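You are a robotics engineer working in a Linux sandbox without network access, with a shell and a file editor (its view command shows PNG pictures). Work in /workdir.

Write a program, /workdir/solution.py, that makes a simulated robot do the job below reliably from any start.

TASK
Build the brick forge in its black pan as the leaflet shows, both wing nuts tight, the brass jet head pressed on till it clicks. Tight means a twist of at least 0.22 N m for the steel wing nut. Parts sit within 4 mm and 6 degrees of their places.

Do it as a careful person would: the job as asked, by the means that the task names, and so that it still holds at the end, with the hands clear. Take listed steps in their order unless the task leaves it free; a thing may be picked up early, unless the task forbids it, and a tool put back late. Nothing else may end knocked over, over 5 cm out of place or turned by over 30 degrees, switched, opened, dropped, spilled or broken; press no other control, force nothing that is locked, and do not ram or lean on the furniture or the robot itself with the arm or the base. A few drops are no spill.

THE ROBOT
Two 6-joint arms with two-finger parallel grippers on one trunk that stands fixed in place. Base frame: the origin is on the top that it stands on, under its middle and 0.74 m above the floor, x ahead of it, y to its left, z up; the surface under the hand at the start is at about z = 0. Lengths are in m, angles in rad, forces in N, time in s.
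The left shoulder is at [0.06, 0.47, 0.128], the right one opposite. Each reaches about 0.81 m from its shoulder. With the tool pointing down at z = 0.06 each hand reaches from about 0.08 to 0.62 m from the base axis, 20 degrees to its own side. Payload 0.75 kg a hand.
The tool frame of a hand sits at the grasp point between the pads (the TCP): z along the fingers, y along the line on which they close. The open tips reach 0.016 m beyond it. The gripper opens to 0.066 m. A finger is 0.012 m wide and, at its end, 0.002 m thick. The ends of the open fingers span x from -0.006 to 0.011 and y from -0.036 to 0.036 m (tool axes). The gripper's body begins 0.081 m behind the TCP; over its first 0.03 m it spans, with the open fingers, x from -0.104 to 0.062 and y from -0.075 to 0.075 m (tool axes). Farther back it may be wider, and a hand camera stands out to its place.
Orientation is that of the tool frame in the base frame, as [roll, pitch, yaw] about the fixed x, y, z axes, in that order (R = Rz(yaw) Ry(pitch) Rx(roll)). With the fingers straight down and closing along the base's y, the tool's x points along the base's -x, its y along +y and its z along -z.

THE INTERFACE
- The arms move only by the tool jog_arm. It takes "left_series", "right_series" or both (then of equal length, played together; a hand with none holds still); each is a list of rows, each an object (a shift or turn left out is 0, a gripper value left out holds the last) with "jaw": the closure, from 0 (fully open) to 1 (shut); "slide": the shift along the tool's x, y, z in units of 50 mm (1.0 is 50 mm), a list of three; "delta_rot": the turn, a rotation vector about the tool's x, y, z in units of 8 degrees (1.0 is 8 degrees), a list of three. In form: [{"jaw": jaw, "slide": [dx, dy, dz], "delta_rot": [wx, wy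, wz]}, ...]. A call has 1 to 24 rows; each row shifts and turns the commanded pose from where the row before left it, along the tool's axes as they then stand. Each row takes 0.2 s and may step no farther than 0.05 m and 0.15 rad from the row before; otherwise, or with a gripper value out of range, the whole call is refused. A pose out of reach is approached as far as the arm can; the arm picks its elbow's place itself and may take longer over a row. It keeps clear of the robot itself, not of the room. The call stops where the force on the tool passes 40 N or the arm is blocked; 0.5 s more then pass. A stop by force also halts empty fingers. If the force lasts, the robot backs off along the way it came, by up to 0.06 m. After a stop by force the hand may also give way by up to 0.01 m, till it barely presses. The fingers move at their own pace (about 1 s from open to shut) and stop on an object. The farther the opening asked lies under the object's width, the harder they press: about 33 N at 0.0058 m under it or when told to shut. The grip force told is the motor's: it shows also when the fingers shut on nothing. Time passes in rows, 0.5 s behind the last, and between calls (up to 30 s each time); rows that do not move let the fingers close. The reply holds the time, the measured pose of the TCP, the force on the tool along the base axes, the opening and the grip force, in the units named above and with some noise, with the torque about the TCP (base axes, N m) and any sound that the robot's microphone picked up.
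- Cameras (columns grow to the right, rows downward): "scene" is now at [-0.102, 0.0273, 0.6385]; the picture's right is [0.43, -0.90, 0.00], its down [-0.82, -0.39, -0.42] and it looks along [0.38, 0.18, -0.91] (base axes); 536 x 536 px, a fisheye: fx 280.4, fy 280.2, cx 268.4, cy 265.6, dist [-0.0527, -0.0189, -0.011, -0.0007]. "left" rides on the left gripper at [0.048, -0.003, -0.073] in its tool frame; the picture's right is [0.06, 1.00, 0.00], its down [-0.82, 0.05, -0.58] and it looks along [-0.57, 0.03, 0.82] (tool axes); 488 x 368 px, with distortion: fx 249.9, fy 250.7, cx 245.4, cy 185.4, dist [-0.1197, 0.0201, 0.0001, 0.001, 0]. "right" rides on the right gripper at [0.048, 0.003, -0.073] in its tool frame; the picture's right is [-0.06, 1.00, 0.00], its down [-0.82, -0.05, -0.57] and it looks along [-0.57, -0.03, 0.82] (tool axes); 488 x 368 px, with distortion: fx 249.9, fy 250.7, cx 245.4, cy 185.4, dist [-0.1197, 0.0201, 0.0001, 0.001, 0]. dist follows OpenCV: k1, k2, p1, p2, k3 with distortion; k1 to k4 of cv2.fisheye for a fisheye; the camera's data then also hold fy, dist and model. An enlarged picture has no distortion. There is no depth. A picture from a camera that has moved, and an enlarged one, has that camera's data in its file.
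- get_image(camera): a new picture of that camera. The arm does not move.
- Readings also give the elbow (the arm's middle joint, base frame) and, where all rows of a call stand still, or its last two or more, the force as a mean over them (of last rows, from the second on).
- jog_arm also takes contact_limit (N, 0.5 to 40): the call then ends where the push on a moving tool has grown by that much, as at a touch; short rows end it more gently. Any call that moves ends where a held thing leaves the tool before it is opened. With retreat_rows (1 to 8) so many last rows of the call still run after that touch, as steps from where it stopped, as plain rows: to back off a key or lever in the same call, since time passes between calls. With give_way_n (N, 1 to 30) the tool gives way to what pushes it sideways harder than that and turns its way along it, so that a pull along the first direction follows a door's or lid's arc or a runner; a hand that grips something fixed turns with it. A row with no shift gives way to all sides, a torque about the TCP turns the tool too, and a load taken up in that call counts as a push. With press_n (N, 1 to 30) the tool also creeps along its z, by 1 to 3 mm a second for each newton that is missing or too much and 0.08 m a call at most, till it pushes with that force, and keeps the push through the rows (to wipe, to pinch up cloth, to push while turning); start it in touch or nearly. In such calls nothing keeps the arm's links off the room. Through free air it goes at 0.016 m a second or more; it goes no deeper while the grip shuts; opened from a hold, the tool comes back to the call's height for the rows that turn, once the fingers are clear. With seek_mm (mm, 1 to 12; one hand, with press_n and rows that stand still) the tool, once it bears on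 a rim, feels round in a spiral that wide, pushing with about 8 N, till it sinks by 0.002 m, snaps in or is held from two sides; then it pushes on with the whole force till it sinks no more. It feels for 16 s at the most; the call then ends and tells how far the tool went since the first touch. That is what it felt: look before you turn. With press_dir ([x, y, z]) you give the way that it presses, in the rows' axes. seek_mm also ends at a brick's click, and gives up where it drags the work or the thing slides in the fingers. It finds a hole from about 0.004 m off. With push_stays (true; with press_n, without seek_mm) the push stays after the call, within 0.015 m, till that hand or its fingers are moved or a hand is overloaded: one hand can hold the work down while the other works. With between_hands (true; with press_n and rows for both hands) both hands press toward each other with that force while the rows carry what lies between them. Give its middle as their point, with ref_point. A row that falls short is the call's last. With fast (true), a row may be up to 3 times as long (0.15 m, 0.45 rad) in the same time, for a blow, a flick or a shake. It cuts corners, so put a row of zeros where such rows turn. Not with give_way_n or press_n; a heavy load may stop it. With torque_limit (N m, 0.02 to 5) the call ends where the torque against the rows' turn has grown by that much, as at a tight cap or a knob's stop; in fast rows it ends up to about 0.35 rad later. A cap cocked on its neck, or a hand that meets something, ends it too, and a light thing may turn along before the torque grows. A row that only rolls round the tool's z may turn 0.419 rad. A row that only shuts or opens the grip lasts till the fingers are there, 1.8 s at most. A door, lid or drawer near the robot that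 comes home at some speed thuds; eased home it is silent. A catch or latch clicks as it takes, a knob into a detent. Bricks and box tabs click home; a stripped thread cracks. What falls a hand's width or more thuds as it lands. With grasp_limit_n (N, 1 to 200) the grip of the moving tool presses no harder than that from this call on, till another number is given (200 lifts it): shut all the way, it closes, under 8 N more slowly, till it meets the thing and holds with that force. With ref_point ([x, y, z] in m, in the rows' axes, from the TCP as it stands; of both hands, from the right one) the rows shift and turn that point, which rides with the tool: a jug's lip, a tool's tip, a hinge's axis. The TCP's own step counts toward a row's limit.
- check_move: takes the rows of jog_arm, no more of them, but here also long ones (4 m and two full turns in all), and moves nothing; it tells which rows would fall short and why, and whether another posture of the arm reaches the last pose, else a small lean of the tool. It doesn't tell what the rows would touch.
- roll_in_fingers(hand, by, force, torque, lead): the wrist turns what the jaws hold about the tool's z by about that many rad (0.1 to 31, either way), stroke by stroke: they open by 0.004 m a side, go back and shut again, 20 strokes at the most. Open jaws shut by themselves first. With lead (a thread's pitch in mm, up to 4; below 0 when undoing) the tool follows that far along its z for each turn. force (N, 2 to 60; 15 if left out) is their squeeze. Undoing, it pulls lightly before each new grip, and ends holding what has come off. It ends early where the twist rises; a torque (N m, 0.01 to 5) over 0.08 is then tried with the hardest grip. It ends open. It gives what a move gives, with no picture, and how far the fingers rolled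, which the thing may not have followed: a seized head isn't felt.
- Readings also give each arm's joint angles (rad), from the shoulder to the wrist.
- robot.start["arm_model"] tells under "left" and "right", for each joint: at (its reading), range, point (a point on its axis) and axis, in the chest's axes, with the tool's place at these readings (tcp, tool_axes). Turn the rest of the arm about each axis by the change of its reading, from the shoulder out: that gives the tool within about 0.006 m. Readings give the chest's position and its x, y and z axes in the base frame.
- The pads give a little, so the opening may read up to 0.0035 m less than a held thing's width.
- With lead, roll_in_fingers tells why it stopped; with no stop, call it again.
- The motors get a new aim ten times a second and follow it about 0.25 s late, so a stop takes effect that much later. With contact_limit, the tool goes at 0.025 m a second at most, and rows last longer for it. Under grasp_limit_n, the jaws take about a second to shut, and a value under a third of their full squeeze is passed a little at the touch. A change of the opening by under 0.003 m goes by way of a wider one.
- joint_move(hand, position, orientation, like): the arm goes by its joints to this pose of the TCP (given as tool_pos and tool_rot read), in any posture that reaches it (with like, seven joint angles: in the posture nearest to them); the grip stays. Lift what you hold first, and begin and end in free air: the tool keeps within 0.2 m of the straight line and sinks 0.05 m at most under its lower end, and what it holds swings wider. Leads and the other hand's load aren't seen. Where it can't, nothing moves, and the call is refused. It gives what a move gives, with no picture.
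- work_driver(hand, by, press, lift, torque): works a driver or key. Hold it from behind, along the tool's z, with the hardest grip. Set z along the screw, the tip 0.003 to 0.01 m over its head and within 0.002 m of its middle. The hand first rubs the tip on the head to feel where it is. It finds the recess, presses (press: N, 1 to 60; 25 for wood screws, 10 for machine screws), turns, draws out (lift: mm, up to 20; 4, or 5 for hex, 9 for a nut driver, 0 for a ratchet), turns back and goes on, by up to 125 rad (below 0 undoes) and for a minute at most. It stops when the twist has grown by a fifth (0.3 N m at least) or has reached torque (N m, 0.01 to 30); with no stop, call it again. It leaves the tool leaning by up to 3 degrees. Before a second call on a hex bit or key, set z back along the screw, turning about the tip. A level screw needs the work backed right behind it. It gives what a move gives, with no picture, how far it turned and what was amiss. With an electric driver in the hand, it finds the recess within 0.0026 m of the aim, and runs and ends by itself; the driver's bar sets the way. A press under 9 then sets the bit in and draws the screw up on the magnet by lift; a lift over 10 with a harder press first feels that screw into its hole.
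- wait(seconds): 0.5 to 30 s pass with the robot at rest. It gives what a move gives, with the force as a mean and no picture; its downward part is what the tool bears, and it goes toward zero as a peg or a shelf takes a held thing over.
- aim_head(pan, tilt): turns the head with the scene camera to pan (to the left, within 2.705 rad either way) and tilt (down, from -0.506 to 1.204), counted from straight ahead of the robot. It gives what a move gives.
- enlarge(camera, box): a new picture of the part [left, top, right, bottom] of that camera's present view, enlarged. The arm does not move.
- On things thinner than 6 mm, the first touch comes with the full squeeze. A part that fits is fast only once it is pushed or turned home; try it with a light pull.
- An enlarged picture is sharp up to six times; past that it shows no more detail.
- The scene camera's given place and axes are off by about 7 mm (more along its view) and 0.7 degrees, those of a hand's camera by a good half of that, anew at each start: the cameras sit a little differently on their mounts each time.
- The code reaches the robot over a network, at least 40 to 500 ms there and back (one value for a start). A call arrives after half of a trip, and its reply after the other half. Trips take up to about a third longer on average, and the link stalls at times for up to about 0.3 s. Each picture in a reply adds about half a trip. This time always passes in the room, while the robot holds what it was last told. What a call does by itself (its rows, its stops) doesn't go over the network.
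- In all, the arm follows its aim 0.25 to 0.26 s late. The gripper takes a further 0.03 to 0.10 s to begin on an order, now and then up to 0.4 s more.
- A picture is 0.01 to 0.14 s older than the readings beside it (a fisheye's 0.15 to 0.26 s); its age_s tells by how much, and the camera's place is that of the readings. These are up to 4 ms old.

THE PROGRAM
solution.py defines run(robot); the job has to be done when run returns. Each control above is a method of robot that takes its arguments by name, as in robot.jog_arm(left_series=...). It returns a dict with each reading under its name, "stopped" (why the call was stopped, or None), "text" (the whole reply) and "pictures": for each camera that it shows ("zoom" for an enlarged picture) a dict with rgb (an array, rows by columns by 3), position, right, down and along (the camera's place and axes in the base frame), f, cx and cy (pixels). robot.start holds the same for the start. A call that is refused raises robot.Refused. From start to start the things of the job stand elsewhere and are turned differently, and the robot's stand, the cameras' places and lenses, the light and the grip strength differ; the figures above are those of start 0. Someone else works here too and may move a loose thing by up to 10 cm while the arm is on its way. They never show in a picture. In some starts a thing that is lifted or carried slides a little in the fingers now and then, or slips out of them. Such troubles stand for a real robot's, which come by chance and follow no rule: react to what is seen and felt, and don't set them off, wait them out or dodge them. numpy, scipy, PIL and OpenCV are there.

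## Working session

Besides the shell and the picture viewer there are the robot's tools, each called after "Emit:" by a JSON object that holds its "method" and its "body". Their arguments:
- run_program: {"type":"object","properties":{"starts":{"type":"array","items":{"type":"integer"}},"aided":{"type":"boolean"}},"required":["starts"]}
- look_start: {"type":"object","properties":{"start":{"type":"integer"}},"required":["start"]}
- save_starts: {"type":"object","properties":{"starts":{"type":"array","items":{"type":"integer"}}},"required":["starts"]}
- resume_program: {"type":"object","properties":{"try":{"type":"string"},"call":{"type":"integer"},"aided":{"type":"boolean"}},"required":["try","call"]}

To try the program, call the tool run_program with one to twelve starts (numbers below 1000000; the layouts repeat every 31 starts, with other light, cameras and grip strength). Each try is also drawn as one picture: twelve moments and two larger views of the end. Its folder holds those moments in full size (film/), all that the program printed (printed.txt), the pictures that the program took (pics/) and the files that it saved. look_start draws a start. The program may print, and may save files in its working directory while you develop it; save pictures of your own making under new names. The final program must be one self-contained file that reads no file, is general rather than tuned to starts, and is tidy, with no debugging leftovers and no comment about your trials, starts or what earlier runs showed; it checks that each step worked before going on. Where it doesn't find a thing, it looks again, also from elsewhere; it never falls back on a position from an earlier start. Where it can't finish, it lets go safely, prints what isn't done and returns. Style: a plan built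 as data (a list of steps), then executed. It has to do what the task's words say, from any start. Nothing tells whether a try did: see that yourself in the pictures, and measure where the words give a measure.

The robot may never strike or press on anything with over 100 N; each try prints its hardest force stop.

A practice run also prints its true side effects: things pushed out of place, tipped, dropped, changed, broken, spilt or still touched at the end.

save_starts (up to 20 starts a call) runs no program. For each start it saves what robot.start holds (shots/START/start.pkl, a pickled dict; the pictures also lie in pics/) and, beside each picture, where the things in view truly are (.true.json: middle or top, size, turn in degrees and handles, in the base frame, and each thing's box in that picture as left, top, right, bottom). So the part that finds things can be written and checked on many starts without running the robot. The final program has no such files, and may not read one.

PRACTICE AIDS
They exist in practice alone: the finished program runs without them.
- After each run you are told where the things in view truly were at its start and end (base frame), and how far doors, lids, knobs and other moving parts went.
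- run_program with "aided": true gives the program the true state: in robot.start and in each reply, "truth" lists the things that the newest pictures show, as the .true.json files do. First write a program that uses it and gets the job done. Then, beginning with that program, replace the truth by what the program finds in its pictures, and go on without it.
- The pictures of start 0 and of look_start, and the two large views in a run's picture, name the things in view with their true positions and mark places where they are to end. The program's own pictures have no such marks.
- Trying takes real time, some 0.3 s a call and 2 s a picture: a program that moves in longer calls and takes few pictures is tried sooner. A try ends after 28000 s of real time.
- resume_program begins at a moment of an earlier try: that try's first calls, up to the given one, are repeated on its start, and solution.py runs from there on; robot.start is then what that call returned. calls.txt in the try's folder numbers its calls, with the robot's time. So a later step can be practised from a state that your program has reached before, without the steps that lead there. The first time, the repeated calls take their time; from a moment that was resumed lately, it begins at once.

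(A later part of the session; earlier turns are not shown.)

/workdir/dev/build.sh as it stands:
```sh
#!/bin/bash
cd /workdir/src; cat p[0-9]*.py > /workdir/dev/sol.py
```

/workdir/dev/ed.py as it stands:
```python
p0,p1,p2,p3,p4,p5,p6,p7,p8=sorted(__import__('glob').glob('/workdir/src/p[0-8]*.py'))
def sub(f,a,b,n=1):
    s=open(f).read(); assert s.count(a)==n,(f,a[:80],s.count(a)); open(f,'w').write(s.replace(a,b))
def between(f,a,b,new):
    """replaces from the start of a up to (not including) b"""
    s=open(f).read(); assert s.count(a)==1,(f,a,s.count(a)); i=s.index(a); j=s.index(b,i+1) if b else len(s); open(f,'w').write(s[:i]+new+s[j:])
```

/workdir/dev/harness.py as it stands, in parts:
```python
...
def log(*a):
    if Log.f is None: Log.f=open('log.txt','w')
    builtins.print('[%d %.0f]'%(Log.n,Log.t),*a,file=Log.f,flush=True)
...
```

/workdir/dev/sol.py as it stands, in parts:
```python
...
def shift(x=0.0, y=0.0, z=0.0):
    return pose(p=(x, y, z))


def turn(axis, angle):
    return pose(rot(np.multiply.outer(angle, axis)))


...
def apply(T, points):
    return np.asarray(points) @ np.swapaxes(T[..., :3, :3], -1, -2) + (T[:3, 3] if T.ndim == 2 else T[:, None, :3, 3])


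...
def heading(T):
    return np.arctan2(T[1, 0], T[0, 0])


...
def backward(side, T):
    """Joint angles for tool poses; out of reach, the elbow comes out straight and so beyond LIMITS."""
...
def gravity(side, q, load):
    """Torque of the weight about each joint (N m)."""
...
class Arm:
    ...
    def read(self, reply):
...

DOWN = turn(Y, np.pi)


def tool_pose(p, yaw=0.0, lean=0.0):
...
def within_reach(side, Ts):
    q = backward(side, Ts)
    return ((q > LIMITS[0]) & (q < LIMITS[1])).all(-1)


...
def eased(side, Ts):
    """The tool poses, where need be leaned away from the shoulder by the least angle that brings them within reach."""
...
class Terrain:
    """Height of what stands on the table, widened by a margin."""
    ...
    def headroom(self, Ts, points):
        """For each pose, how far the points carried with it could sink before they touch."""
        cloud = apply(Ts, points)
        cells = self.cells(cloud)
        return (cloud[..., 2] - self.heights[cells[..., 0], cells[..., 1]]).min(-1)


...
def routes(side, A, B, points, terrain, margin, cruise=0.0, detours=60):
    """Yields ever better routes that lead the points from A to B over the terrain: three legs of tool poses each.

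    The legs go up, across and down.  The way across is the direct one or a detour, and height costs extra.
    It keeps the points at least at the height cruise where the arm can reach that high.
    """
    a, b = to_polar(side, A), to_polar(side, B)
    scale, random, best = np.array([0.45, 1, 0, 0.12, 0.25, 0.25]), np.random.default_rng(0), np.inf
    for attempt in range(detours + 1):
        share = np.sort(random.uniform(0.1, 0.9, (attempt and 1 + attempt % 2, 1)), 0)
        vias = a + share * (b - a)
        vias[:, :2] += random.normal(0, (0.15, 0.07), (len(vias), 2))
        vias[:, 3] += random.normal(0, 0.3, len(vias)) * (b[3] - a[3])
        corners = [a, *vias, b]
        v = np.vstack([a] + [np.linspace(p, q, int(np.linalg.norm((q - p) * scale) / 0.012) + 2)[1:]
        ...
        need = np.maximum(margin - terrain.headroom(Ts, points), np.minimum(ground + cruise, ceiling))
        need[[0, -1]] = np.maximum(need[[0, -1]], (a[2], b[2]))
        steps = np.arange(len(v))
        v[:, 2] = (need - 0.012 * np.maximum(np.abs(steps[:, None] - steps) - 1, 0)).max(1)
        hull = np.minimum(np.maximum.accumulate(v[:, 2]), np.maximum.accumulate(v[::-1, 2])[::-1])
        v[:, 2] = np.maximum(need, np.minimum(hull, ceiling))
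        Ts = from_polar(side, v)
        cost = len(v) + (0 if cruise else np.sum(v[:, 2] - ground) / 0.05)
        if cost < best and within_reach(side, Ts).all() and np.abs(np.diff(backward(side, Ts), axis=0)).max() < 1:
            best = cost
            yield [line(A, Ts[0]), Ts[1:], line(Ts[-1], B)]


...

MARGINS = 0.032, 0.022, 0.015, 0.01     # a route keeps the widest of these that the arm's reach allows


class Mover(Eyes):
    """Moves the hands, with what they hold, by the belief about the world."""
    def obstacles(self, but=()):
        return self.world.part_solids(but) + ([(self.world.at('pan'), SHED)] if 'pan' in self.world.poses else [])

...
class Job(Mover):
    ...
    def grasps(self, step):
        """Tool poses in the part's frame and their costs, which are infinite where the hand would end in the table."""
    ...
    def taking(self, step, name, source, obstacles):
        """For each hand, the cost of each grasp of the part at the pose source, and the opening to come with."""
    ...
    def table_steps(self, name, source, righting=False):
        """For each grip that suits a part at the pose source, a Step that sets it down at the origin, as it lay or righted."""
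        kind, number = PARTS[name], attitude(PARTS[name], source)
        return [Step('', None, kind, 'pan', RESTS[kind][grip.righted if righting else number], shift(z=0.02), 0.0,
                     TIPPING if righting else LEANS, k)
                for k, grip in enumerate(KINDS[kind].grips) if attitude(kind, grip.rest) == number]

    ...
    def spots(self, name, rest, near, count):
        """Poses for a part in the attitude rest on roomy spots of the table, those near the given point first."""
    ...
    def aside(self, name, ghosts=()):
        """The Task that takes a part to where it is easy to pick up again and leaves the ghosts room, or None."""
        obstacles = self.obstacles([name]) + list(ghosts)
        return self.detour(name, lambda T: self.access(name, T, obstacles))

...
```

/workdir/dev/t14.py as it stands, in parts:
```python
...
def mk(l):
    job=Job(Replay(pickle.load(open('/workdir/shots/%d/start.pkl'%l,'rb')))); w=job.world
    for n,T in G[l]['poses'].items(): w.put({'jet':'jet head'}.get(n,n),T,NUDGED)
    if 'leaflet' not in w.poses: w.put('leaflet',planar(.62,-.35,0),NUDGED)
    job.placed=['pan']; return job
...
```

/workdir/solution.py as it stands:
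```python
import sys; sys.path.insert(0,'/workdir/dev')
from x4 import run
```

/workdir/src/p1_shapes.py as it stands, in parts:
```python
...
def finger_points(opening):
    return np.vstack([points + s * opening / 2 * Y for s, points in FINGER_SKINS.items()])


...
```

View /tmp/top26.png

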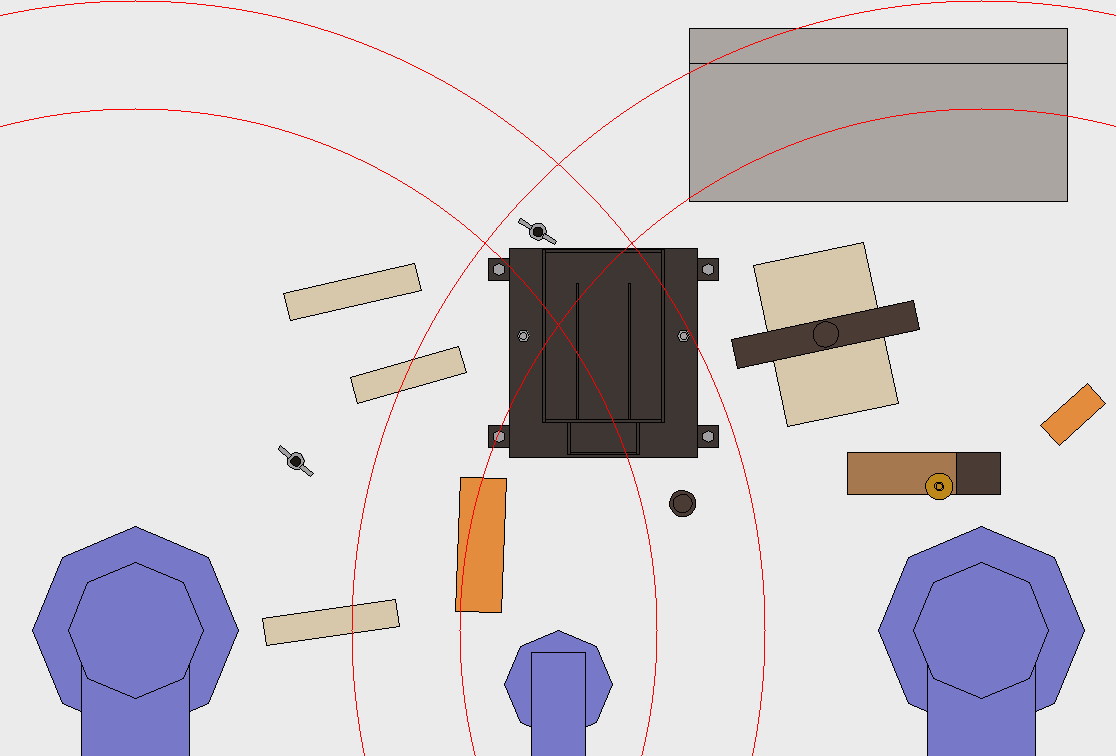

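```bash
cd /workdir/dev; export OMP_NUM_THREADS=1 OPENBLAS_NUM_THREADS=1; cat > t37.py <<'E'
from t14 import *
job=mk(26); w=job.world; name='first nut'; src=w.at(name); obs=job.obstacles([name])
for st in job.table_steps(name,src):
    if st.grip!=5: continue
    tools=job.grasps(st)[0]; c,op=job.taking(st,name,src,obs)['right']
    for k in np.flatnonzero(np.isfinite(c)):
        T=src@tools[k]; print(k,c[k],op[k],(backward('right',T)/DEG).round(),(backward('right',T@shift(z=-HOVER))/DEG).round(), gravity('right',backward('right',T),.03)[1])
        hand=np.vstack([finger_points(op[k]),PALM_SKIN]); ter=Terrain(obs,.8*MARGINS[-1])
        print('  park->hover',any(routes('right',PARKED['right'],eased('right',T@shift(z=-HOVER)),hand,ter,MARGINS[-1])))
        pts=np.vstack([finger_points(.0045),PALM_SKIN,apply(inv(tools[k]),SKINS['nut'])])
        for G in job.spots(name,st.place,np.array([.2,-.1]),6):
            E=shift(z=.02)@G@tools[k]
            print('  ',G[:2,3],round(heading(G)/DEG),within_reach('right',E),any(routes('right',T,E,pts,ter,MARGINS[-1])))
    print(job.aside(name))
E
python t37.py
```

```text
3 2.5704158510103143 0.0125 [ 47.  61.  31.   6.  61. -13.] [ 46.  49.  45.   6.  60. -14.] 9.589045769865232
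  park->hover True
   [ 0.17 -0.06] 0 True False
   [ 0.17 -0.06] 45 True False
   [ 0.17 -0.06] 90 True False
   [ 0.17 -0.06] 135 True False
   [ 0.14 -0.18] 0 True False
   [ 0.14 -0.18] 90 True False
18 3.499696828384068 0.0245 [ 47.  61.  31.   6.  61. 167.] [ 46.  49.  45.   6.  60. 166.] 9.589045769865232
  park->hover True
   [ 0.17 -0.06] 0 True False
   [ 0.17 -0.06] 45 True False
   [ 0.17 -0.06] 90 True False
   [ 0.17 -0.06] 135 True False
   [ 0.14 -0.18] 0 True False
   [ 0.14 -0.18] 90 True False
None
```

```bash
cd /workdir/dev; export OMP_NUM_THREADS=1 OPENBLAS_NUM_THREADS=1; cat > e4.py <<'E'
from ed import *
sub(p5,'''        if cost < best and within_reach(side, Ts).all() and np.abs(np.diff(backward(side, Ts), axis=0)).max() < 1:
''','''        if margin == MARGINS[-1] and cost < best and not within_reach(side, Ts).all():
            Ts = eased(side, Ts)
            cost += 100 if terrain.headroom(Ts, points).min() > margin / 2 else np.inf
        if cost < best and within_reach(side, Ts).all() and np.abs(np.diff(backward(side, Ts), axis=0)).max() < 1:
''')
sub(p5,'''DOWN = turn(Y, np.pi)
''','''DOWN = turn(Y, np.pi)
MARGINS = 0.032, 0.022, 0.015, 0.01     # a route keeps the widest of these that the arm's reach allows
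''')
sub(p5,'''    It keeps the points at least at the height cruise where the arm can reach that high.
''','''    It keeps the points at least at the height cruise where the arm can reach that high.
    With the least margin, the tool may also lean on the way to stay within reach.
''')
sub(p7,'''MARGINS = 0.032, 0.022, 0.015, 0.01     # a route keeps the widest of these that the arm's reach allows


''','')
E
python e4.py; bash build.sh; python t37.py | cut -c1-200 | head -20; (time python t14.py 26 24 > /tmp/a.txt) 2>&1 | grep real & python t14.py 21 13 30 > /tmp/b.txt; wait; cat /tmp/a.txt /tmp/b.txt
```

```text
3 2.5704158510103143 0.0125 [ 47.  61.  31.   6.  61. -13.] [ 46.  49.  45.   6.  60. -14.] 9.589045769865232
  park->hover True
   [ 0.17 -0.06] 0 True True
   [ 0.17 -0.06] 45 True True
   [ 0.17 -0.06] 90 True True
   [ 0.17 -0.06] 135 True True
   [ 0.14 -0.18] 0 True True
   [ 0.14 -0.18] 90 True True
18 3.499696828384068 0.0245 [ 47.  61.  31.   6.  61. 167.] [ 46.  49.  45.   6.  60. 166.] 9.589045769865232
  park->hover True
   [ 0.17 -0.06] 0 True True
   [ 0.17 -0.06] 45 True True
   [ 0.17 -0.06] 90 True True
   [ 0.17 -0.06] 135 True True
   [ 0.14 -0.18] 0 True True
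   [ 0.14 -0.18] 90 True True
Task(cost=np.float64(2.5704158510103143), name='first nut', side='right', opening=np.float64(0.0125), tool=array([[-0.89,  0.  ,  0.45,  0.02],
       [ 0.  ,  1.  ,  0.  ,  0.  ],
       [-0.45,  0.  , -0.89,  0.03],
       [ 0.  ,  0.  ,  0.  ,  1.  ]]), base='pan', place=array([[ 1.  ,  0.  ,  0.  , -0.22],
real	1m40.707s
26 59s R27(2.6n)[first nut]>[0.17 0.  ]> | tile R20(1.7 g10.7/9.3) | back L41(1.5 g5.6/10.7) | wall L0(0.9)[first wall]>[0.2  0.12]>R27(0.6) | wall L10(0.6) | roof R20(0.3) | nut L0(0.8) | nut L0(0.4)[second nut]>[0.17 0.03]>R0(0.1) | tube R20(0.3) | jet R20(1.1) | door R0(1.0)
24 40s  | tile L20(1.3) | back L34(0.6) | wall L41(0.9 g2.7/10.4) | wall L20(0.6) | roof R34(0.7) | nut L0(0.1) | nut L34(1.8) out[6. 6.][first nut]>[0.17 0.09]>R0(0.4) | tube R34(0.8) | jet R-90(3.5n)[jet head]>[ 0.2  -0.15]>R-42(2.3)[jet head]>[ 0.2  -0.15]>R27(0.7) | door L0(1.0) out[-12.   0.]
21 42s  | tile L0(1.0) | back L20(0.3) | wall L20(0.6) | wall L20(0.6) | roof R48(2.4 g8.9/10.8) out[  0. -32.] | nut L0(0.1) | nut L10(1.3)[second nut]>[ 0.2  -0.09]>R0(0.8) | tube L20(0.3) | jet R41(0.9) | door R0(1.0)
13 37s  | tile L0(1.0) | back L20(0.3) | wall L20(0.6) | wall L20(0.6) | roof R48(2.3 g6.3/10.8) | nut L0(0.1) | nut L0(1.4)[second nut]>[0.17 0.09]>R0(1.1) | tube L20(0.3) | jet L20(0.5) | door R0(1.0)
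30 81s  | tile L20(1.3) | back L41(1.2 g10.6/9.9) out[8. 0.] | wall L41(0.9 g8.9/10.4) | wall L20(0.6) | roof R34(0.7) | nut L0(0.1) | nut L48(1.4)[second nut]>[0.17 0.  ]>R0(0.1) | tube R56(2.8)[tube]>[0.17 0.03]>L-56(1.8)[tube]>[0.17 0.09]>L34(0.6) | jet R48(1.7) out[-6. -6.] | door R0(1.0)
```

```bash
cd /workdir; cp dev/run_full.py solution.py; cat solution.py; sed -n 1,200p dev/harness.py
```

```text
import sys; sys.path.insert(0,'/workdir/dev')
from harness import *
run=full()
"""wraps the robot for logging; saves overlays and job states"""
import sys; sys.path.insert(0,'/workdir/dev')
from dv import *
import builtins, traceback
class Log:
    f=None; n=0; t=0; recs=[]
def log(*a):
    if Log.f is None: Log.f=open('log.txt','w')
    builtins.print('[%d %.0f]'%(Log.n,Log.t),*a,file=Log.f,flush=True)
sol.print=log
class Wrap:
    def __init__(s,robot): s._r=robot; s.start=robot.start; s.Refused=robot.Refused; s.truth=robot.start.get('truth')
    def __getattr__(s,name):
        f=getattr(s._r,name)
        def g(**k):
            r=f(**k); Log.n+=1; Log.t=r.get('time_s',Log.t)
            if r.get('truth'): s.truth=r['truth']
            if r.get('stopped'): log('STOPPED',r['stopped'])
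            Log.recs.append((Log.n,name,k,{a:b for a,b in r.items() if a!='pictures'}))
            for ln in r['text'].split('\n'):
                if any(w in ln.lower() for w in ('sound','heard','click','thud','crack','short')): log('TEXT',ln[:200])
            return r
        return g
MM=np.r_[[1e3]*3,[1/DEG]*3]
def patch(save=True):
    study=Job.study
    def study2(s,view,names,*a,**k):
        w=s.world
        if save: snapshot(s,view,names)
        fits=study(s,view,names,*a,**k)
        log('look',view.camera,*['| %s %.2f/%d %s'%(n,f.share,f.count,(f.motion*MM).round(1).tolist() if f.share>.3 and np.abs(f.motion*MM).max()>1 else '') for n,f in fits.items()],vs_truth(s,names[-1]) if names[-1]!='pan' else '')
        if save: cv2.imwrite('v%04d.jpg'%Log.n,overlay(w,view,names,hands=False)[...,::-1])
        return fits
    Job.study=study2
    follow=Arm.follow; Log.moves=[]
    def follow2(s,qs,free=True,**k):
        q0=s.q.copy(); r=follow(s,qs,free,**k)
        Log.moves.append(dict(n=Log.n,side=s.side,q0=q0,aim=np.array(qs)[-1],q=s.q.copy(),cmd=s.command.copy(),way=s.way.copy(),load=s.load,free=free,stop=r,bias=s.bias.copy(),rows=len(qs)))
        e=untwist(inv(pose(p=forward(s.side,s.q)[-1][:3,3]))@forward(s.side,qs[-1])[-1]@inv(pose(forward(s.side,s.q)[-1][:3,:3])))*MM
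        log('  mv',s.side,len(qs),'err',e.round(1).tolist(),'F',s.force.tolist(),'' if free else 'contact'); return r
    Arm.follow=follow2
def snapshot(job,view,names):
    r=job.robot; attach(job,None); rgb=view.rgb; lens=job.lens; job.lens={k:v for k,v in lens.items() if k!='rgb'}
    view.rgb=cv2.imencode('.jpg',rgb,[cv2.IMWRITE_JPEG_QUALITY,98,cv2.IMWRITE_JPEG_SAMPLING_FACTOR,cv2.IMWRITE_JPEG_SAMPLING_FACTOR_444])[1]
    pickle.dump((job,view,names),open('s%04d.pkl'%Log.n,'wb')); view.rgb=rgb; attach(job,r)
def snap(run,n):
    job,view,names=pickle.load(open(min(glob.glob('/workdir/runs/%s*'%run),key=len)+'/s%04d.pkl'%n,'rb')); view.rgb=cv2.imdecode(view.rgb,1); view.T=job.world.at(view.camera); return job,view,names
def checkpoint(job,tag):
    r=job.robot; attach(job,None)
    pickle.dump((job,Log.n),open('state_%s.pkl'%tag,'wb')); attach(job,r); log('CHECKPOINT',tag)
def attach(job,r):
    job.robot=job.world.robot=r
    for a in job.arms.values(): a.robot=r; a.reply={k:v for k,v in a.reply.items() if k!='pictures'}
def restore(path,r):
    job,Log.n=pickle.load(open(path,'rb')); attach(job,r); return job
def guarded(f):
    def run(robot):
        t=time.process_time(); t0=time.strftime('%H:%M:%S')
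        try: f(Wrap(robot))
        except Exception: log(traceback.format_exc()); builtins.print(traceback.format_exc()[-600:])
        pickle.dump((Log.recs,getattr(Log,'moves',None)),open('recs.pkl','wb')); builtins.print('cpu %.0f sim %.0f calls %d wall %s-%s'%(time.process_time()-t,Log.t,Log.n,t0,time.strftime('%H:%M:%S')))
    return run
def aided_start(robot):
    job=Job(robot); w=job.world
    put_truth(w,robot.start['truth'])
    return job

def full(resume=None,stop=None):
    """the whole program with a log; resume=(run,tag) goes on from a checkpoint"""
    patch(); carry=sol.carry_out
    def carry2(job,step):
        if stop is not None and len(job.done)>=stop: raise SystemError('stop')
        log('STEP',step.title)
        try: carry(job,step)
        except Trouble as e:
            if 'tighten' not in step.title: raise
            sol.print('FAILED',e); job.done.append(None); job.recover()
        checkpoint(job,len(job.done))
        t=job.done[-1]
        if t: o=job.offset(t); log('OFFSET',t.name,(o[0]*1e3).round(1).tolist(),(o[1]/DEG).round(1).tolist(),job.turned)
    sol.carry_out=carry2
    pick=Job.pick
    def pick2(s,t):
        log('PICK',t.name,t.side,'cost %.1f lean %.0f open %.3f'%(t.cost,np.arcsin(t.tool[2,0])/DEG,t.opening),'at',s.world.at(t.name)[:3,3].round(3).tolist(),'%.0f'%(heading(s.world.at(t.name))/DEG)); return pick(s,t)
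    Job.pick=pick2
    def pr(*a): log('PRINT',*a); builtins.print('[%d]'%Log.n,*a)
    sol.print=pr
    def go(robot):
        if not resume: return sol.run(robot)
        job=restore(min(glob.glob('/workdir/runs/%s*'%resume[0]),key=len)+'/state_%s.pkl'%resume[1],robot)
        for a in job.arms.values(): a.read(robot.start)
        job.frames={s:(0,0,488,368) for s in job.arms}
        for step in sol.PLAN[len(job.done):]: sol.carry_out(job,step)
        for side in job.arms: job.park(side)
    return guarded(go)
def vs_truth(job,name):
    tr=getattr(job.robot,'truth',None)
    c=[t for t in tr or [] if t['name'] in KIND and KIND[t['name']][0]==PARTS[name]]
    if not c or name not in job.world.poses: return ''
    pts=apply(job.world.at(name),np.vstack([s.edges[0] for s in SHAPES[PARTS[name]]])); loc=np.vstack([s.edges[0] for s in SHAPES[PARTS[name]]])
    mid=apply(job.world.at(name),(loc.max(0)+loc.min(0))/2); t=min(c,key=lambda t:np.linalg.norm(mid-t['centre']))
    return ' TRUE d%s tilt %s/%.0f'%(((mid-t['centre'])*1e3).round().astype(int).tolist(),t['tilt'],tilt(job.world.at(name))/DEG)
_recs={}
def rundir(run): return min(glob.glob('/workdir/runs/%s*'%run),key=len)
def recs(run):
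    if run not in _recs: _recs[run]=pickle.load(open(rundir(run)+'/recs.pkl','rb'))[0]
    return _recs[run]
def pic(run,n):
    """the View of the enlarge call n"""
    es=[r for r in recs(run) if r[1]=='enlarge']; k=[r[0] for r in es].index(n)
    f=sorted(glob.glob(rundir(run)+'/pics/*_zoom.png'),key=lambda f:int(os.path.basename(f).split('_')[0]))[k]
    p=json.load(open(f[:-3]+'json')); p['rgb']=cv2.imread(f)[...,::-1].copy(); return View(es[k][2]['camera'],p)
```

```bash
cd /workdir/dev; export OMP_NUM_THREADS=1 OPENBLAS_NUM_THREADS=1; python - <<'E'
from ed import *
s=open('harness.py').read()
s=s.replace("    Job.pick=pick2\n","""    Job.pick=pick2
    drag=Job.drag
    def drag2(s,t):
        log('PICK DRAG',t.name,t.side,'cost %.1f'%t.cost,'at',s.world.at(t.name)[:3,3].round(3).tolist()); return drag(s,t)
    Job.drag=drag2
""")
open('harness.py','w').write(s)
E
cat t32.py; (nice -n 19 python t14.py 0 1 2 3 4 5 6 7 8 9 10 11 12 14 15 16 17 18 19 > /tmp/dry_all.txt 2>&1 &) ; df -h /workdir | tail -1
```

```text
"""planner on fallen parts in a built forge"""
from t14 import *
rng=np.random.default_rng(int(sys.argv[1]))
for kind in sys.argv[2:]:
  for trial in range(10):
    job=mk(0); w=job.world; job.begun=True
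    for step in PLAN:
        if step.lead is None: continue
        n=[n for n in job.loose() if PARTS[n]==step.kind][0]
        if step.kind==kind: break
        w.put(n,w.at(step.base)@step.place,NUDGED); job.placed.append(n)
    if kind=='nut': w.forget('second nut')
    while True:
        k=rng.integers(1,len(RESTS[kind])); T=planar(rng.uniform(.12,.5),rng.uniform(-.35,.35),rng.uniform(0,6.3))@RESTS[kind][k]
        if clearance(T[None],SKINS[kind],job.obstacles([n])+[(w.at('pan')@shift(z=-.02),SHAPES['pan'][:1])])[0]>.01: break
    w.put(n,T,NUDGED); out=[]
    def pick(t): out.append('%s%.0f(%.1f)'%(t.side[0].upper(),-np.arcsin((w.at(t.name)@t.tool)[2,0])/DEG,t.cost)); return t
    def set_down(t): out.append('[%s]>%s a%d'%(t.name,(w.at(t.base)@t.place)[:2,3],attitude(PARTS[t.name],t.spot))); w.put(t.name,w.at(t.base)@t.spot,NUDGED)
    job.pick=pick; job.set_down=set_down; t0=time.time()
    try: job.fetch(step._replace(place=DOOR_LEANING) if kind=='door' else step)
    except Trouble: out.append('NONE')
    print(kind,k,T[:2,3],'%.0fs'%(time.time()-t0),*out,flush=True)
/dev/vda        252G  6.1G   76G   8% /
```

Emit:
{"method": "run_program", "body": {"starts": [51,52,53,54,55,56,57,58,59,60,61,126], "aided": true}}

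```text
start 51: the program ran to its end; ended at 1158 s after 754 calls; force stops 0; side effects: none; picture: runs/038_start51/film.png
truly, at the start (base frame, m): orange hearth tile middle [0.422, 0.326, 0.013], turned 173.0 degrees; back wall brick middle [0.606, 0.062, 0.043], turned -124.0 degrees; long wall brick middle [0.562, 0.243, 0.043], turned 156.0 degrees; long wall brick middle [0.262, 0.224, 0.043], turned 158.0 degrees; orange door brick middle [0.14, -0.344, 0.028], turned 4.0 degrees; forge roof middle [0.391, -0.286, 0.031], turned 93.0 degrees; burner tube middle [0.202, -0.18, 0.058], turned -75.0 degrees; steel wing nut middle [0.307, 0.388, 0.013], turned 178.0 degrees; steel wing nut middle [0.213, 0.007, 0.013], turned -86.0 degrees; brass jet head middle [0.34, -0.127, 0.027], turned -15.0 degrees; leaflet middle [0.611, -0.253, 0.133], turned -88.0 degrees
truly, at the end (base frame, m): orange hearth tile middle [0.37, 0.0, 0.041], turned 90.0 degrees; back wall brick middle [0.463, 0.001, 0.071], turned -91.0 degrees; long wall brick middle [0.37, 0.047, 0.07], turned -90.0 degrees; long wall brick middle [0.37, -0.047, 0.07], turned -90.0 degrees; orange door brick middle [0.275, 0.0, 0.056], turned -90.0 degrees; forge roof middle [0.388, 0.0, 0.143], turned 90.0 degrees; burner tube middle [0.388, 0.0, 0.179], turned 15.0 degrees; steel wing nut middle [0.386, 0.089, 0.153], turned -79.0 degrees; steel wing nut middle [0.386, -0.089, 0.152], turned -92.0 degrees; brass jet head middle [0.388, 0.0, 0.248], turned -76.0 degrees
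[754] The forge is built.
cpu 235 sim 1157 calls 754 wall 05:27:47-06:11:35

start 52: the program ran to its end; ended at 1163 s after 802 calls; force stops 0; side effects: none; picture: runs/038_start52/film.png
truly, at the start (base frame, m): orange hearth tile middle [0.099, 0.114, 0.013], turned -67.0 degrees; back wall brick middle [0.405, 0.322, 0.043], turned -57.0 degrees; long wall brick middle [0.265, 0.329, 0.043], turned -61.0 degrees; long wall brick middle [0.584, 0.252, 0.043], turned -153.0 degrees; orange door brick middle [0.135, -0.154, 0.028], turned -33.0 degrees; forge roof middle [0.355, -0.136, 0.031], turned -13.0 degrees; burner tube middle [0.033, -0.146, 0.058], turned 24.0 degrees; steel wing nut middle [0.105, 0.202, 0.013], turned 155.0 degrees; steel wing nut middle [0.074, 0.294, 0.013], turned 111.0 degrees; brass jet head middle [0.418, -0.404, 0.027], turned -32.0 degrees
truly, at the end (base frame, m): orange hearth tile middle [0.371, 0.05, 0.041], turned -90.0 degrees; back wall brick middle [0.462, 0.049, 0.071], turned -90.0 degrees; long wall brick middle [0.37, 0.002, 0.07], turned -90.0 degrees; long wall brick middle [0.369, 0.097, 0.07], turned -90.0 degrees; orange door brick middle [0.275, 0.05, 0.056], turned -90.0 degrees; forge roof middle [0.387, 0.049, 0.143], turned -90.0 degrees; burner tube middle [0.387, 0.049, 0.179], turned 57.0 degrees; steel wing nut middle [0.386, 0.139, 0.153], turned 101.0 degrees; steel wing nut middle [0.386, -0.039, 0.152], turned -90.0 degrees; brass jet head middle [0.387, 0.049, 0.248], turned -7.0 degrees
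[402] start the right wing nut: the right arm was stopped in row 9 (right hand): the held thing left the tool; the commanded pose is now the measured one
[802] The forge is built.
cpu 251 sim 1163 calls 802 wall 05:27:50-06:12:15

start 53: the program ran to its end; ended at 1130 s after 692 calls; force stops 0; side effects: none; picture: runs/038_start53/film.png
truly, at the start (base frame, m): orange hearth tile middle [0.364, 0.184, 0.013], turned 91.0 degrees; back wall brick middle [0.614, 0.153, 0.043], turned -138.0 degrees; long wall brick middle [0.209, 0.105, 0.043], turned -18.0 degrees; long wall brick middle [0.308, 0.33, 0.043], turned 8.0 degrees; orange door brick middle [0.168, -0.12, 0.028], turned -40.0 degrees; forge roof middle [0.375, -0.257, 0.031], turned 178.0 degrees; burner tube middle [0.11, -0.193, 0.015], turned -58.0 degrees; steel wing nut middle [0.095, -0.027, 0.013], turned 12.0 degrees; brass jet head middle [0.345, -0.439, 0.027], turned 114.0 degrees; leaflet middle [0.601, -0.244, 0.133], turned -88.0 degrees
truly, at the end (base frame, m): orange hearth tile middle [0.37, 0.0, 0.041], turned -90.0 degrees; back wall brick middle [0.462, 0.001, 0.071], turned 90.0 degrees; long wall brick middle [0.37, -0.047, 0.07], turned -90.0 degrees; long wall brick middle [0.37, 0.048, 0.07], turned 90.0 degrees; orange door brick middle [0.168, -0.12, 0.028], turned -40.0 degrees; forge roof middle [0.387, 0.001, 0.143], turned 90.0 degrees; burner tube middle [0.161, 0.09, 0.014], turned -175.0 degrees; steel wing nut middle [0.387, -0.089, 0.152], turned 92.0 degrees; steel wing nut middle [0.386, 0.089, 0.153], turned 105.0 degrees; brass jet head middle [0.345, -0.439, 0.027], turned 114.0 degrees
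[664] put the burner tube in: no tube can be reached
[671] put the burner tube in: no tube can be reached
[674] put the burner tube in: no tube can be reached
[677] put the burner tube in: no tube can be reached
[680] put the burner tube in: no tube can be reached
[683] put the burner tube in: no tube can be reached
[686] put the burner tube in: no tube can be reached
[689] put the burner tube in: no tube can be reached
[689] Stopped: could not put the burner tube in.  Not done: put the burner tube in, press the jet head on, stand the door in its slot
cpu 217 sim 1130 calls 692 wall 05:27:24-06:08:52

start 54: the program ran to its end; ended at 1289 s after 859 calls; force stops 0; side effects: none; picture: runs/038_start54/film.png
truly, at the start (base frame, m): orange hearth tile middle [0.435, 0.491, 0.013], turned -86.0 degrees; back wall brick middle [0.586, 0.064, 0.043], turned -67.0 degrees; long wall brick middle [0.371, 0.173, 0.043], turned -67.0 degrees; long wall brick middle [0.258, 0.281, 0.043], turned -102.0 degrees; orange door brick middle [0.206, -0.031, 0.028], turned 76.0 degrees; forge roof middle [0.364, -0.197, 0.031], turned -173.0 degrees; burner tube middle [0.129, -0.228, 0.058], turned 124.0 degrees; steel wing nut middle [0.055, 0.193, 0.013], turned 44.0 degrees; steel wing nut middle [0.176, 0.045, 0.013], turned -177.0 degrees; brass jet head middle [0.134, -0.325, 0.027], turned 40.0 degrees; leaflet middle [0.61, -0.275, 0.133], turned -89.0 degrees
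truly, at the end (base frame, m): orange hearth tile middle [0.371, -0.001, 0.041], turned 90.0 degrees; back wall brick middle [0.462, 0.001, 0.071], turned -90.0 degrees; long wall brick middle [0.37, -0.048, 0.07], turned 90.0 degrees; long wall brick middle [0.371, 0.047, 0.07], turned -90.0 degrees; orange door brick middle [0.275, 0.001, 0.056], turned 90.0 degrees; forge roof middle [0.388, 0.001, 0.143], turned 90.0 degrees; burner tube middle [0.388, 0.002, 0.179], turned 119.0 degrees; steel wing nut middle [0.386, 0.089, 0.153], turned 101.0 degrees; steel wing nut middle [0.387, -0.089, 0.152], turned -91.0 degrees; brass jet head middle [0.388, 0.001, 0.248], turned -78.0 degrees
[139] lay the hearth tile: the tile does not go down into its place
[859] The forge is built.
cpu 265 sim 1288 calls 859 wall 05:27:21-06:15:24

start 55: the program ran to its end; ended at 1370 s after 884 calls; force stops 0; side effects: none; picture: runs/038_start55/film.png
truly, at the start (base frame, m): orange hearth tile middle [0.151, 0.093, 0.013], turned -153.0 degrees; back wall brick middle [0.433, 0.201, 0.043], turned -18.0 degrees; long wall brick middle [0.295, 0.307, 0.043], turned -107.0 degrees; long wall brick middle [0.509, 0.403, 0.043], turned 30.0 degrees; orange door brick middle [0.219, -0.046, 0.028], turned -130.0 degrees; forge roof middle [0.362, -0.317, 0.031], turned -87.0 degrees; burner tube middle [0.085, -0.351, 0.058], turned -78.0 degrees; steel wing nut middle [0.33, 0.122, 0.013], turned 146.0 degrees; steel wing nut middle [0.215, 0.236, 0.013], turned -166.0 degrees; brass jet head middle [0.182, -0.258, 0.015], turned -131.0 degrees
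truly, at the end (base frame, m): orange hearth tile middle [0.369, -0.001, 0.041], turned -90.0 degrees; back wall brick middle [0.462, 0.0, 0.071], turned -90.0 degrees; long wall brick middle [0.37, 0.048, 0.07], turned -90.0 degrees; long wall brick middle [0.37, -0.047, 0.07], turned 89.0 degrees; orange door brick middle [0.275, 0.001, 0.056], turned -90.0 degrees; forge roof middle [0.387, 0.002, 0.143], turned -90.0 degrees; burner tube middle [0.386, 0.002, 0.179], turned -40.0 degrees; steel wing nut middle [0.387, -0.089, 0.152], turned -90.0 degrees; steel wing nut middle [0.386, 0.089, 0.153], turned 99.0 degrees; brass jet head middle [0.386, 0.002, 0.248], turned -90.0 degrees; leaflet middle [0.614, -0.34, 0.133], turned -91.0 degrees
[587] put the burner tube in: the right arm was short of reach
[643] put the burner tube in: the right arm was short of reach
[884] The forge is built.
cpu 329 sim 1370 calls 884 wall 05:27:02-06:19:59

start 56: the program ran to its end; ended at 1214 s after 699 calls; force stops 0; side effects: none; picture: runs/038_start56/film.png
truly, at the start (base frame, m): orange hearth tile middle [0.36, 0.196, 0.013], turned 35.0 degrees; back wall brick middle [0.532, 0.042, 0.043], turned -70.0 degrees; long wall brick middle [0.541, 0.208, 0.043], turned 157.0 degrees; long wall brick middle [0.346, 0.448, 0.043], turned -79.0 degrees; orange door brick middle [0.107, -0.26, 0.028], turned 1.0 degrees; forge roof middle [0.376, -0.237, 0.031], turned 79.0 degrees; burner tube middle [0.413, -0.457, 0.058], turned 124.0 degrees; steel wing nut middle [0.182, 0.083, 0.013], turned 102.0 degrees; steel wing nut middle [0.115, 0.252, 0.013], turned 131.0 degrees; brass jet head middle [0.264, -0.503, 0.027], turned 57.0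 degrees; leaflet middle [0.621, -0.29, 0.133], turned -90.0 degrees
truly, at the end (base frame, m): orange hearth tile middle [0.37, 0.0, 0.041], turned 90.0 degrees; back wall brick middle [0.462, 0.001, 0.071], turned -90.0 degrees; long wall brick middle [0.37, 0.047, 0.07], turned -90.0 degrees; long wall brick middle [0.37, -0.047, 0.07], turned -91.0 degrees; orange door brick middle [0.275, -0.001, 0.056], turned -90.0 degrees; forge roof middle [0.388, 0.001, 0.143], turned 90.0 degrees; burner tube middle [0.388, 0.001, 0.179], turned -59.0 degrees; steel wing nut middle [0.386, -0.089, 0.152], turned 88.0 degrees; steel wing nut middle [0.386, 0.089, 0.153], turned -79.0 degrees; brass jet head middle [0.388, 0.001, 0.248], turned 24.0 degrees
[699] The forge is built.
cpu 198 sim 1213 calls 699 wall 05:27:52-06:10:49

start 57: the program ran to its end; ended at 1561 s after 1130 calls; force stops 1, the hardest at 40 N; side effects: none; picture: runs/038_start57/film.png
truly, at the start (base frame, m): orange hearth tile middle [0.155, 0.086, 0.013], turned -92.0 degrees; back wall brick middle [0.344, 0.167, 0.043], turned -74.0 degrees; long wall brick middle [0.436, 0.229, 0.043], turned 13.0 degrees; long wall brick middle [0.069, 0.253, 0.043], turned 8.0 degrees; orange door brick middle [0.3, -0.572, 0.028], turned 132.0 degrees; forge roof middle [0.389, -0.297, 0.031], turned -78.0 degrees; burner tube middle [0.201, -0.138, 0.058], turned 27.0 degrees; steel wing nut middle [0.503, 0.023, 0.013], turned 58.0 degrees; steel wing nut middle [0.248, 0.292, 0.013], turned 49.0 degrees; brass jet head middle [0.22, -0.423, 0.033], turned -87.0 degrees; leaflet middle [0.632, -0.356, 0.133], turned -90.0 degrees
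truly, at the end (base frame, m): orange hearth tile middle [0.369, -0.051, 0.041], turned -90.0 degrees; back wall brick middle [0.344, 0.167, 0.043], turned -74.0 degrees; long wall brick middle [0.212, 0.109, 0.043], turned -44.0 degrees; long wall brick middle [0.069, 0.253, 0.043], turned 8.0 degrees; orange door brick middle [0.3, -0.572, 0.028], turned 132.0 degrees; forge roof middle [0.389, -0.297, 0.031], turned -78.0 degrees; burner tube middle [0.201, -0.138, 0.058], turned 27.0 degrees; steel wing nut middle [0.503, 0.023, 0.013], turned 58.0 degrees; steel wing nut middle [0.248, 0.292, 0.013], turned 49.0 degrees; brass jet head middle [0.22, -0.423, 0.033], turned -87.0 degrees
[321] stand the back wall: the back wall does not go down into its place
[479] stand the back wall: the back wall does not go down into its place
[603] stand the back wall: the back wall does not go down into its place
[740] stand the back wall: the back wall does not go down into its place
[818] stand the back wall: the right arm was short of reach
[826] stand the back wall: the right arm was stopped in row 15 (right hand): the arm was blocked; the commanded pose is now the measured one
[969] stand the back wall: the back wall does not go down into its place
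[1105] stand the back wall: the back wall does not go down into its place
[1105] Stopped: could not stand the back wall.  Not done: stand the back wall, stand the right wall, stand the left wall, lay the roof on, start the left wing nut, run the left wing nut down, start the right wing nut, run the right wing nut down, tighten the right wing nut, tighten the left wing nut, tighten the right wing nut again, put the burner tube in, press the jet head on, stand the door in its slot
cpu 488 sim 1560 calls 1130 wall 05:27:23-06:28:39

start 58: the program ran to its end; ended at 1327 s after 851 calls; force stops 0; side effects: none; picture: runs/038_start58/film.png
truly, at the start (base frame, m): orange hearth tile middle [0.335, 0.239, 0.013], turned -90.0 degrees; back wall brick middle [0.626, 0.153, 0.043], turned -16.0 degrees; long wall brick middle [0.153, 0.035, 0.043], turned 0.0 degrees; long wall brick middle [0.378, 0.373, 0.043], turned 74.0 degrees; orange door brick middle [0.221, 0.026, 0.028], turned -86.0 degrees; forge roof middle [0.393, -0.22, 0.031], turned 91.0 degrees; burner tube middle [0.338, -0.338, 0.015], turned 55.0 degrees; steel wing nut middle [0.087, 0.271, 0.013], turned 29.0 degrees; steel wing nut middle [0.215, 0.236, 0.013], turned -50.0 degrees; brass jet head middle [0.34, -0.406, 0.027], turned 26.0 degrees; leaflet middle [0.604, -0.177, 0.133], turned -89.0 degrees
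truly, at the end (base frame, m): orange hearth tile middle [0.37, 0.05, 0.041], turned 90.0 degrees; back wall brick middle [0.462, 0.049, 0.071], turned -91.0 degrees; long wall brick middle [0.371, 0.096, 0.07], turned 90.0 degrees; long wall brick middle [0.37, 0.003, 0.07], turned 90.0 degrees; orange door brick middle [0.274, 0.05, 0.056], turned -91.0 degrees; forge roof middle [0.387, 0.05, 0.143], turned -90.0 degrees; burner tube middle [0.387, 0.05, 0.179], turned 20.0 degrees; steel wing nut middle [0.386, 0.139, 0.153], turned 104.0 degrees; steel wing nut middle [0.386, -0.039, 0.152], turned 93.0 degrees; brass jet head middle [0.387, 0.05, 0.248], turned -2.0 degrees
[520] tighten the right wing nut: the fingers did not close on the hub of the second nut
[851] The forge is built.
cpu 297 sim 1327 calls 851 wall 05:27:54-06:16:45

start 59: the program ran to its end; ended at 1309 s after 839 calls; force stops 0; side effects: none; picture: runs/038_start59/film.png
truly, at the start (base frame, m): orange hearth tile middle [0.339, 0.208, 0.013], turned 44.0 degrees; back wall brick middle [0.621, 0.142, 0.043], turned -152.0 degrees; long wall brick middle [0.356, 0.32, 0.043], turned -93.0 degrees; long wall brick middle [0.175, 0.373, 0.043], turned -76.0 degrees; orange door brick middle [0.143, 0.004, 0.028], turned -158.0 degrees; forge roof middle [0.336, -0.235, 0.031], turned 46.0 degrees; burner tube middle [0.129, -0.312, 0.058], turned -176.0 degrees; steel wing nut middle [0.509, 0.345, 0.013], turned -17.0 degrees; steel wing nut middle [0.177, 0.16, 0.013], turned -117.0 degrees; brass jet head middle [0.099, -0.328, 0.015], turned -3.0 degrees; leaflet middle [0.605, -0.232, 0.133], turned -88.0 degrees
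truly, at the end (base frame, m): orange hearth tile middle [0.37, 0.001, 0.041], turned 90.0 degrees; back wall brick middle [0.463, 0.0, 0.071], turned 90.0 degrees; long wall brick middle [0.371, -0.047, 0.07], turned -90.0 degrees; long wall brick middle [0.37, 0.048, 0.07], turned 90.0 degrees; orange door brick middle [0.274, 0.0, 0.056], turned -89.0 degrees; forge roof middle [0.388, 0.001, 0.143], turned 90.0 degrees; burner tube middle [0.388, 0.001, 0.179], turned 70.0 degrees; steel wing nut middle [0.386, -0.089, 0.152], turned 85.0 degrees; steel wing nut middle [0.386, 0.089, 0.153], turned 99.0 degrees; brass jet head middle [0.387, 0.001, 0.248], turned -162.0 degrees
[360] start the right wing nut: the second nut is not where it should be
[839] The forge is built.
cpu 288 sim 1309 calls 839 wall 05:27:23-06:14:59

start 60: the program ran to its end; ended at 1950 s after 1388 calls; force stops 0; side effects: none; picture: runs/038_start60/film.png
truly, at the start (base frame, m): orange hearth tile middle [0.596, 0.339, 0.013], turned -122.0 degrees; back wall brick middle [0.461, 0.199, 0.043], turned 134.0 degrees; long wall brick middle [0.037, 0.267, 0.043], turned 57.0 degrees; long wall brick middle [0.246, 0.332, 0.043], turned -119.0 degrees; orange door brick middle [0.128, -0.019, 0.028], turned 32.0 degrees; forge roof middle [0.368, -0.317, 0.031], turned 93.0 degrees; burner tube middle [0.309, -0.175, 0.058], turned 95.0 degrees; steel wing nut middle [0.162, 0.087, 0.013], turned 135.0 degrees; steel wing nut middle [0.165, 0.156, 0.013], turned -134.0 degrees; brass jet head middle [0.217, -0.146, 0.027], turned -114.0 degrees; leaflet middle [0.603, -0.204, 0.133], turned -85.0 degrees
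truly, at the end (base frame, m): orange hearth tile middle [0.369, 0.001, 0.041], turned -90.0 degrees; back wall brick middle [0.463, -0.001, 0.071], turned 90.0 degrees; long wall brick middle [0.369, -0.047, 0.07], turned -90.0 degrees; long wall brick middle [0.372, 0.046, 0.07], turned -90.0 degrees; orange door brick middle [0.128, -0.019, 0.028], turned 32.0 degrees; forge roof middle [0.387, 0.001, 0.143], turned 90.0 degrees; burner tube middle [0.295, 0.486, 0.015], turned -40.0 degrees; steel wing nut middle [0.386, 0.089, 0.153], turned -78.0 degrees; steel wing nut middle [0.386, -0.089, 0.152], turned -86.0 degrees; brass jet head middle [0.38, 0.175, 0.027], turned 176.0 degrees
[142] stand the right wall: the first wall does not sit in the hand as it did
[147] stand the right wall: the left arm was stopped in row 11 (left hand): the arm was blocked; the commanded pose is now the measured one
[841] press the jet head on: the jet head does not go down into its place
[846] press the jet head on: the left arm was stopped in row 8 (left hand): the held thing left the tool; the commanded pose is now the measured one
[963] press the jet head on: the jet head does not go down into its place
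[1075] press the jet head on: the jet head did not click
[1146] press the jet head on: the jet head did not click
[1220] press the jet head on: the jet head did not click
[1292] press the jet head on: the jet head did not click
[1361] press the jet head on: the jet head did not click
[1361] Stopped: could not press the jet head on.  Not done: press the jet head on, stand the door in its slot
cpu 500 sim 1949 calls 1388 wall 05:27:02-06:44:52

start 61: the program ran to its end; ended at 1932 s after 1006 calls; force stops 0; side effects: none; picture: runs/038_start61/film.png
truly, at the start (base frame, m): orange hearth tile middle [0.391, 0.424, 0.013], turned 99.0 degrees; back wall brick middle [0.515, 0.058, 0.043], turned -105.0 degrees; long wall brick middle [0.485, 0.285, 0.043], turned -13.0 degrees; long wall brick middle [0.233, 0.31, 0.043], turned -146.0 degrees; orange door brick middle [0.161, -0.086, 0.028], turned -173.0 degrees; forge roof middle [0.387, -0.305, 0.031], turned 109.0 degrees; burner tube middle [0.346, -0.193, 0.015], turned 120.0 degrees; steel wing nut middle [0.146, 0.199, 0.013], turned -168.0 degrees; steel wing nut middle [0.36, 0.147, 0.013], turned -164.0 degrees; brass jet head middle [0.374, -0.123, 0.027], turned -56.0 degrees
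truly, at the end (base frame, m): orange hearth tile middle [0.37, 0.0, 0.041], turned 90.0 degrees; back wall brick middle [0.463, -0.001, 0.071], turned -90.0 degrees; long wall brick middle [0.371, -0.047, 0.07], turned -90.0 degrees; long wall brick middle [0.37, 0.047, 0.07], turned -90.0 degrees; orange door brick middle [0.275, 0.001, 0.056], turned -90.0 degrees; forge roof middle [0.388, 0.001, 0.143], turned 90.0 degrees; burner tube middle [0.388, 0.001, 0.179], turned 15.0 degrees; steel wing nut middle [0.386, 0.089, 0.153], turned 98.0 degrees; steel wing nut middle [0.386, -0.089, 0.152], turned -89.0 degrees; brass jet head middle [0.388, 0.001, 0.248], turned -58.0 degrees
[342] start the right wing nut: the left arm was stopped in row 1 (left hand): the held thing left the tool; the commanded pose is now the measured one
[892] stand the door in its slot: the door is not seen in its place
[915] stand the door in its slot: the door is not seen in its place
[937] stand the door in its slot: the door is not seen in its place
[958] stand the door in its slot: the door is not seen in its place
[981] stand the door in its slot: the door is not seen in its place
[1002] stand the door in its slot: the door is not seen in its place
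[1006] The forge is built.
cpu 429 sim 1930 calls 1006 wall 05:27:02-06:32:56

start 126: the program ran to its end; ended at 456 s after 308 calls; force stops 2, the hardest at 42 N; side effects: none; picture: runs/038_start126/film.png
truly, at the start (base frame, m): orange hearth tile middle [0.37, 0.148, 0.012], turned -113.0 degrees; back wall brick middle [0.575, 0.227, 0.043], turned -175.0 degrees; long wall brick middle [0.376, 0.262, 0.043], turned 109.0 degrees; long wall brick middle [0.376, 0.36, 0.043], turned -98.0 degrees; orange door brick middle [0.063, -0.194, 0.028], turned 149.0 degrees; forge roof middle [0.383, -0.214, 0.031], turned 68.0 degrees; burner tube middle [0.145, -0.318, 0.058], turned 54.0 degrees; steel wing nut middle [0.202, 0.22, 0.013], turned 166.0 degrees; steel wing nut middle [0.614, 0.289, 0.013], turned 19.0 degrees; brass jet head middle [0.397, -0.421, 0.027], turned -173.0 degrees; leaflet middle [0.631, -0.279, 0.133], turned -89.0 degrees
truly, at the end (base frame, m): orange hearth tile middle [0.385, 0.171, 0.013], turned -134.0 degrees; back wall brick middle [0.575, 0.227, 0.043], turned -175.0 degrees; long wall brick middle [0.169, 0.085, 0.043], turned 180.0 degrees; long wall brick middle [0.376, 0.36, 0.043], turned -98.0 degrees; orange door brick middle [0.063, -0.194, 0.028], turned 149.0 degrees; forge roof middle [0.383, -0.214, 0.031], turned 68.0 degrees; burner tube middle [0.145, -0.318, 0.058], turned 54.0 degrees; steel wing nut middle [0.202, 0.22, 0.013], turned 166.0 degrees; steel wing nut middle [0.614, 0.289, 0.013], turned 19.0 degrees; brass jet head middle [0.397, -0.421, 0.027], turned -173.0 degrees
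[48] lay the hearth tile: the tile is wedged under the pan
[111] lay the hearth tile: the left arm was stopped in row 23 (left hand): the arm was blocked (hand on something outside); the commanded pose is now the measured one
[139] lay the hearth tile: the tile is wedged under the pan
[172] lay the hearth tile: the left arm was stopped in row 22 (left hand): the arm was blocked (hand on something outside); the commanded pose is now the measured one
[200] lay the hearth tile: the tile is wedged under the pan
[232] lay the hearth tile: the left arm was stopped in row 22 (left hand): the force on the tool passed its limit at 42 N (the readings are from after the stop); the commanded pose is now the measured one
[262] lay the hearth tile: the tile is wedged under the pan
[294] lay the hearth tile: the left arm was stopped in row 21 (left hand): the force on the tool passed its limit at 40 N (the readings are from after the stop); the commanded pose is now the measured one
[294] Stopped: could not lay the hearth tile.  Not done: lay the hearth tile, stand the back wall, stand the right wall, stand the left wall, lay the roof on, start the left wing nut, run the left wing nut down, start the right wing nut, run the right wing nut down, tighten the right wing nut, tighten the left wing nut, tighten the right wing nut again, put the burner tube in, press the jet head on, stand the door in its slot
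cpu 176 sim 455 calls 308 wall 05:27:02-05:50:17
```

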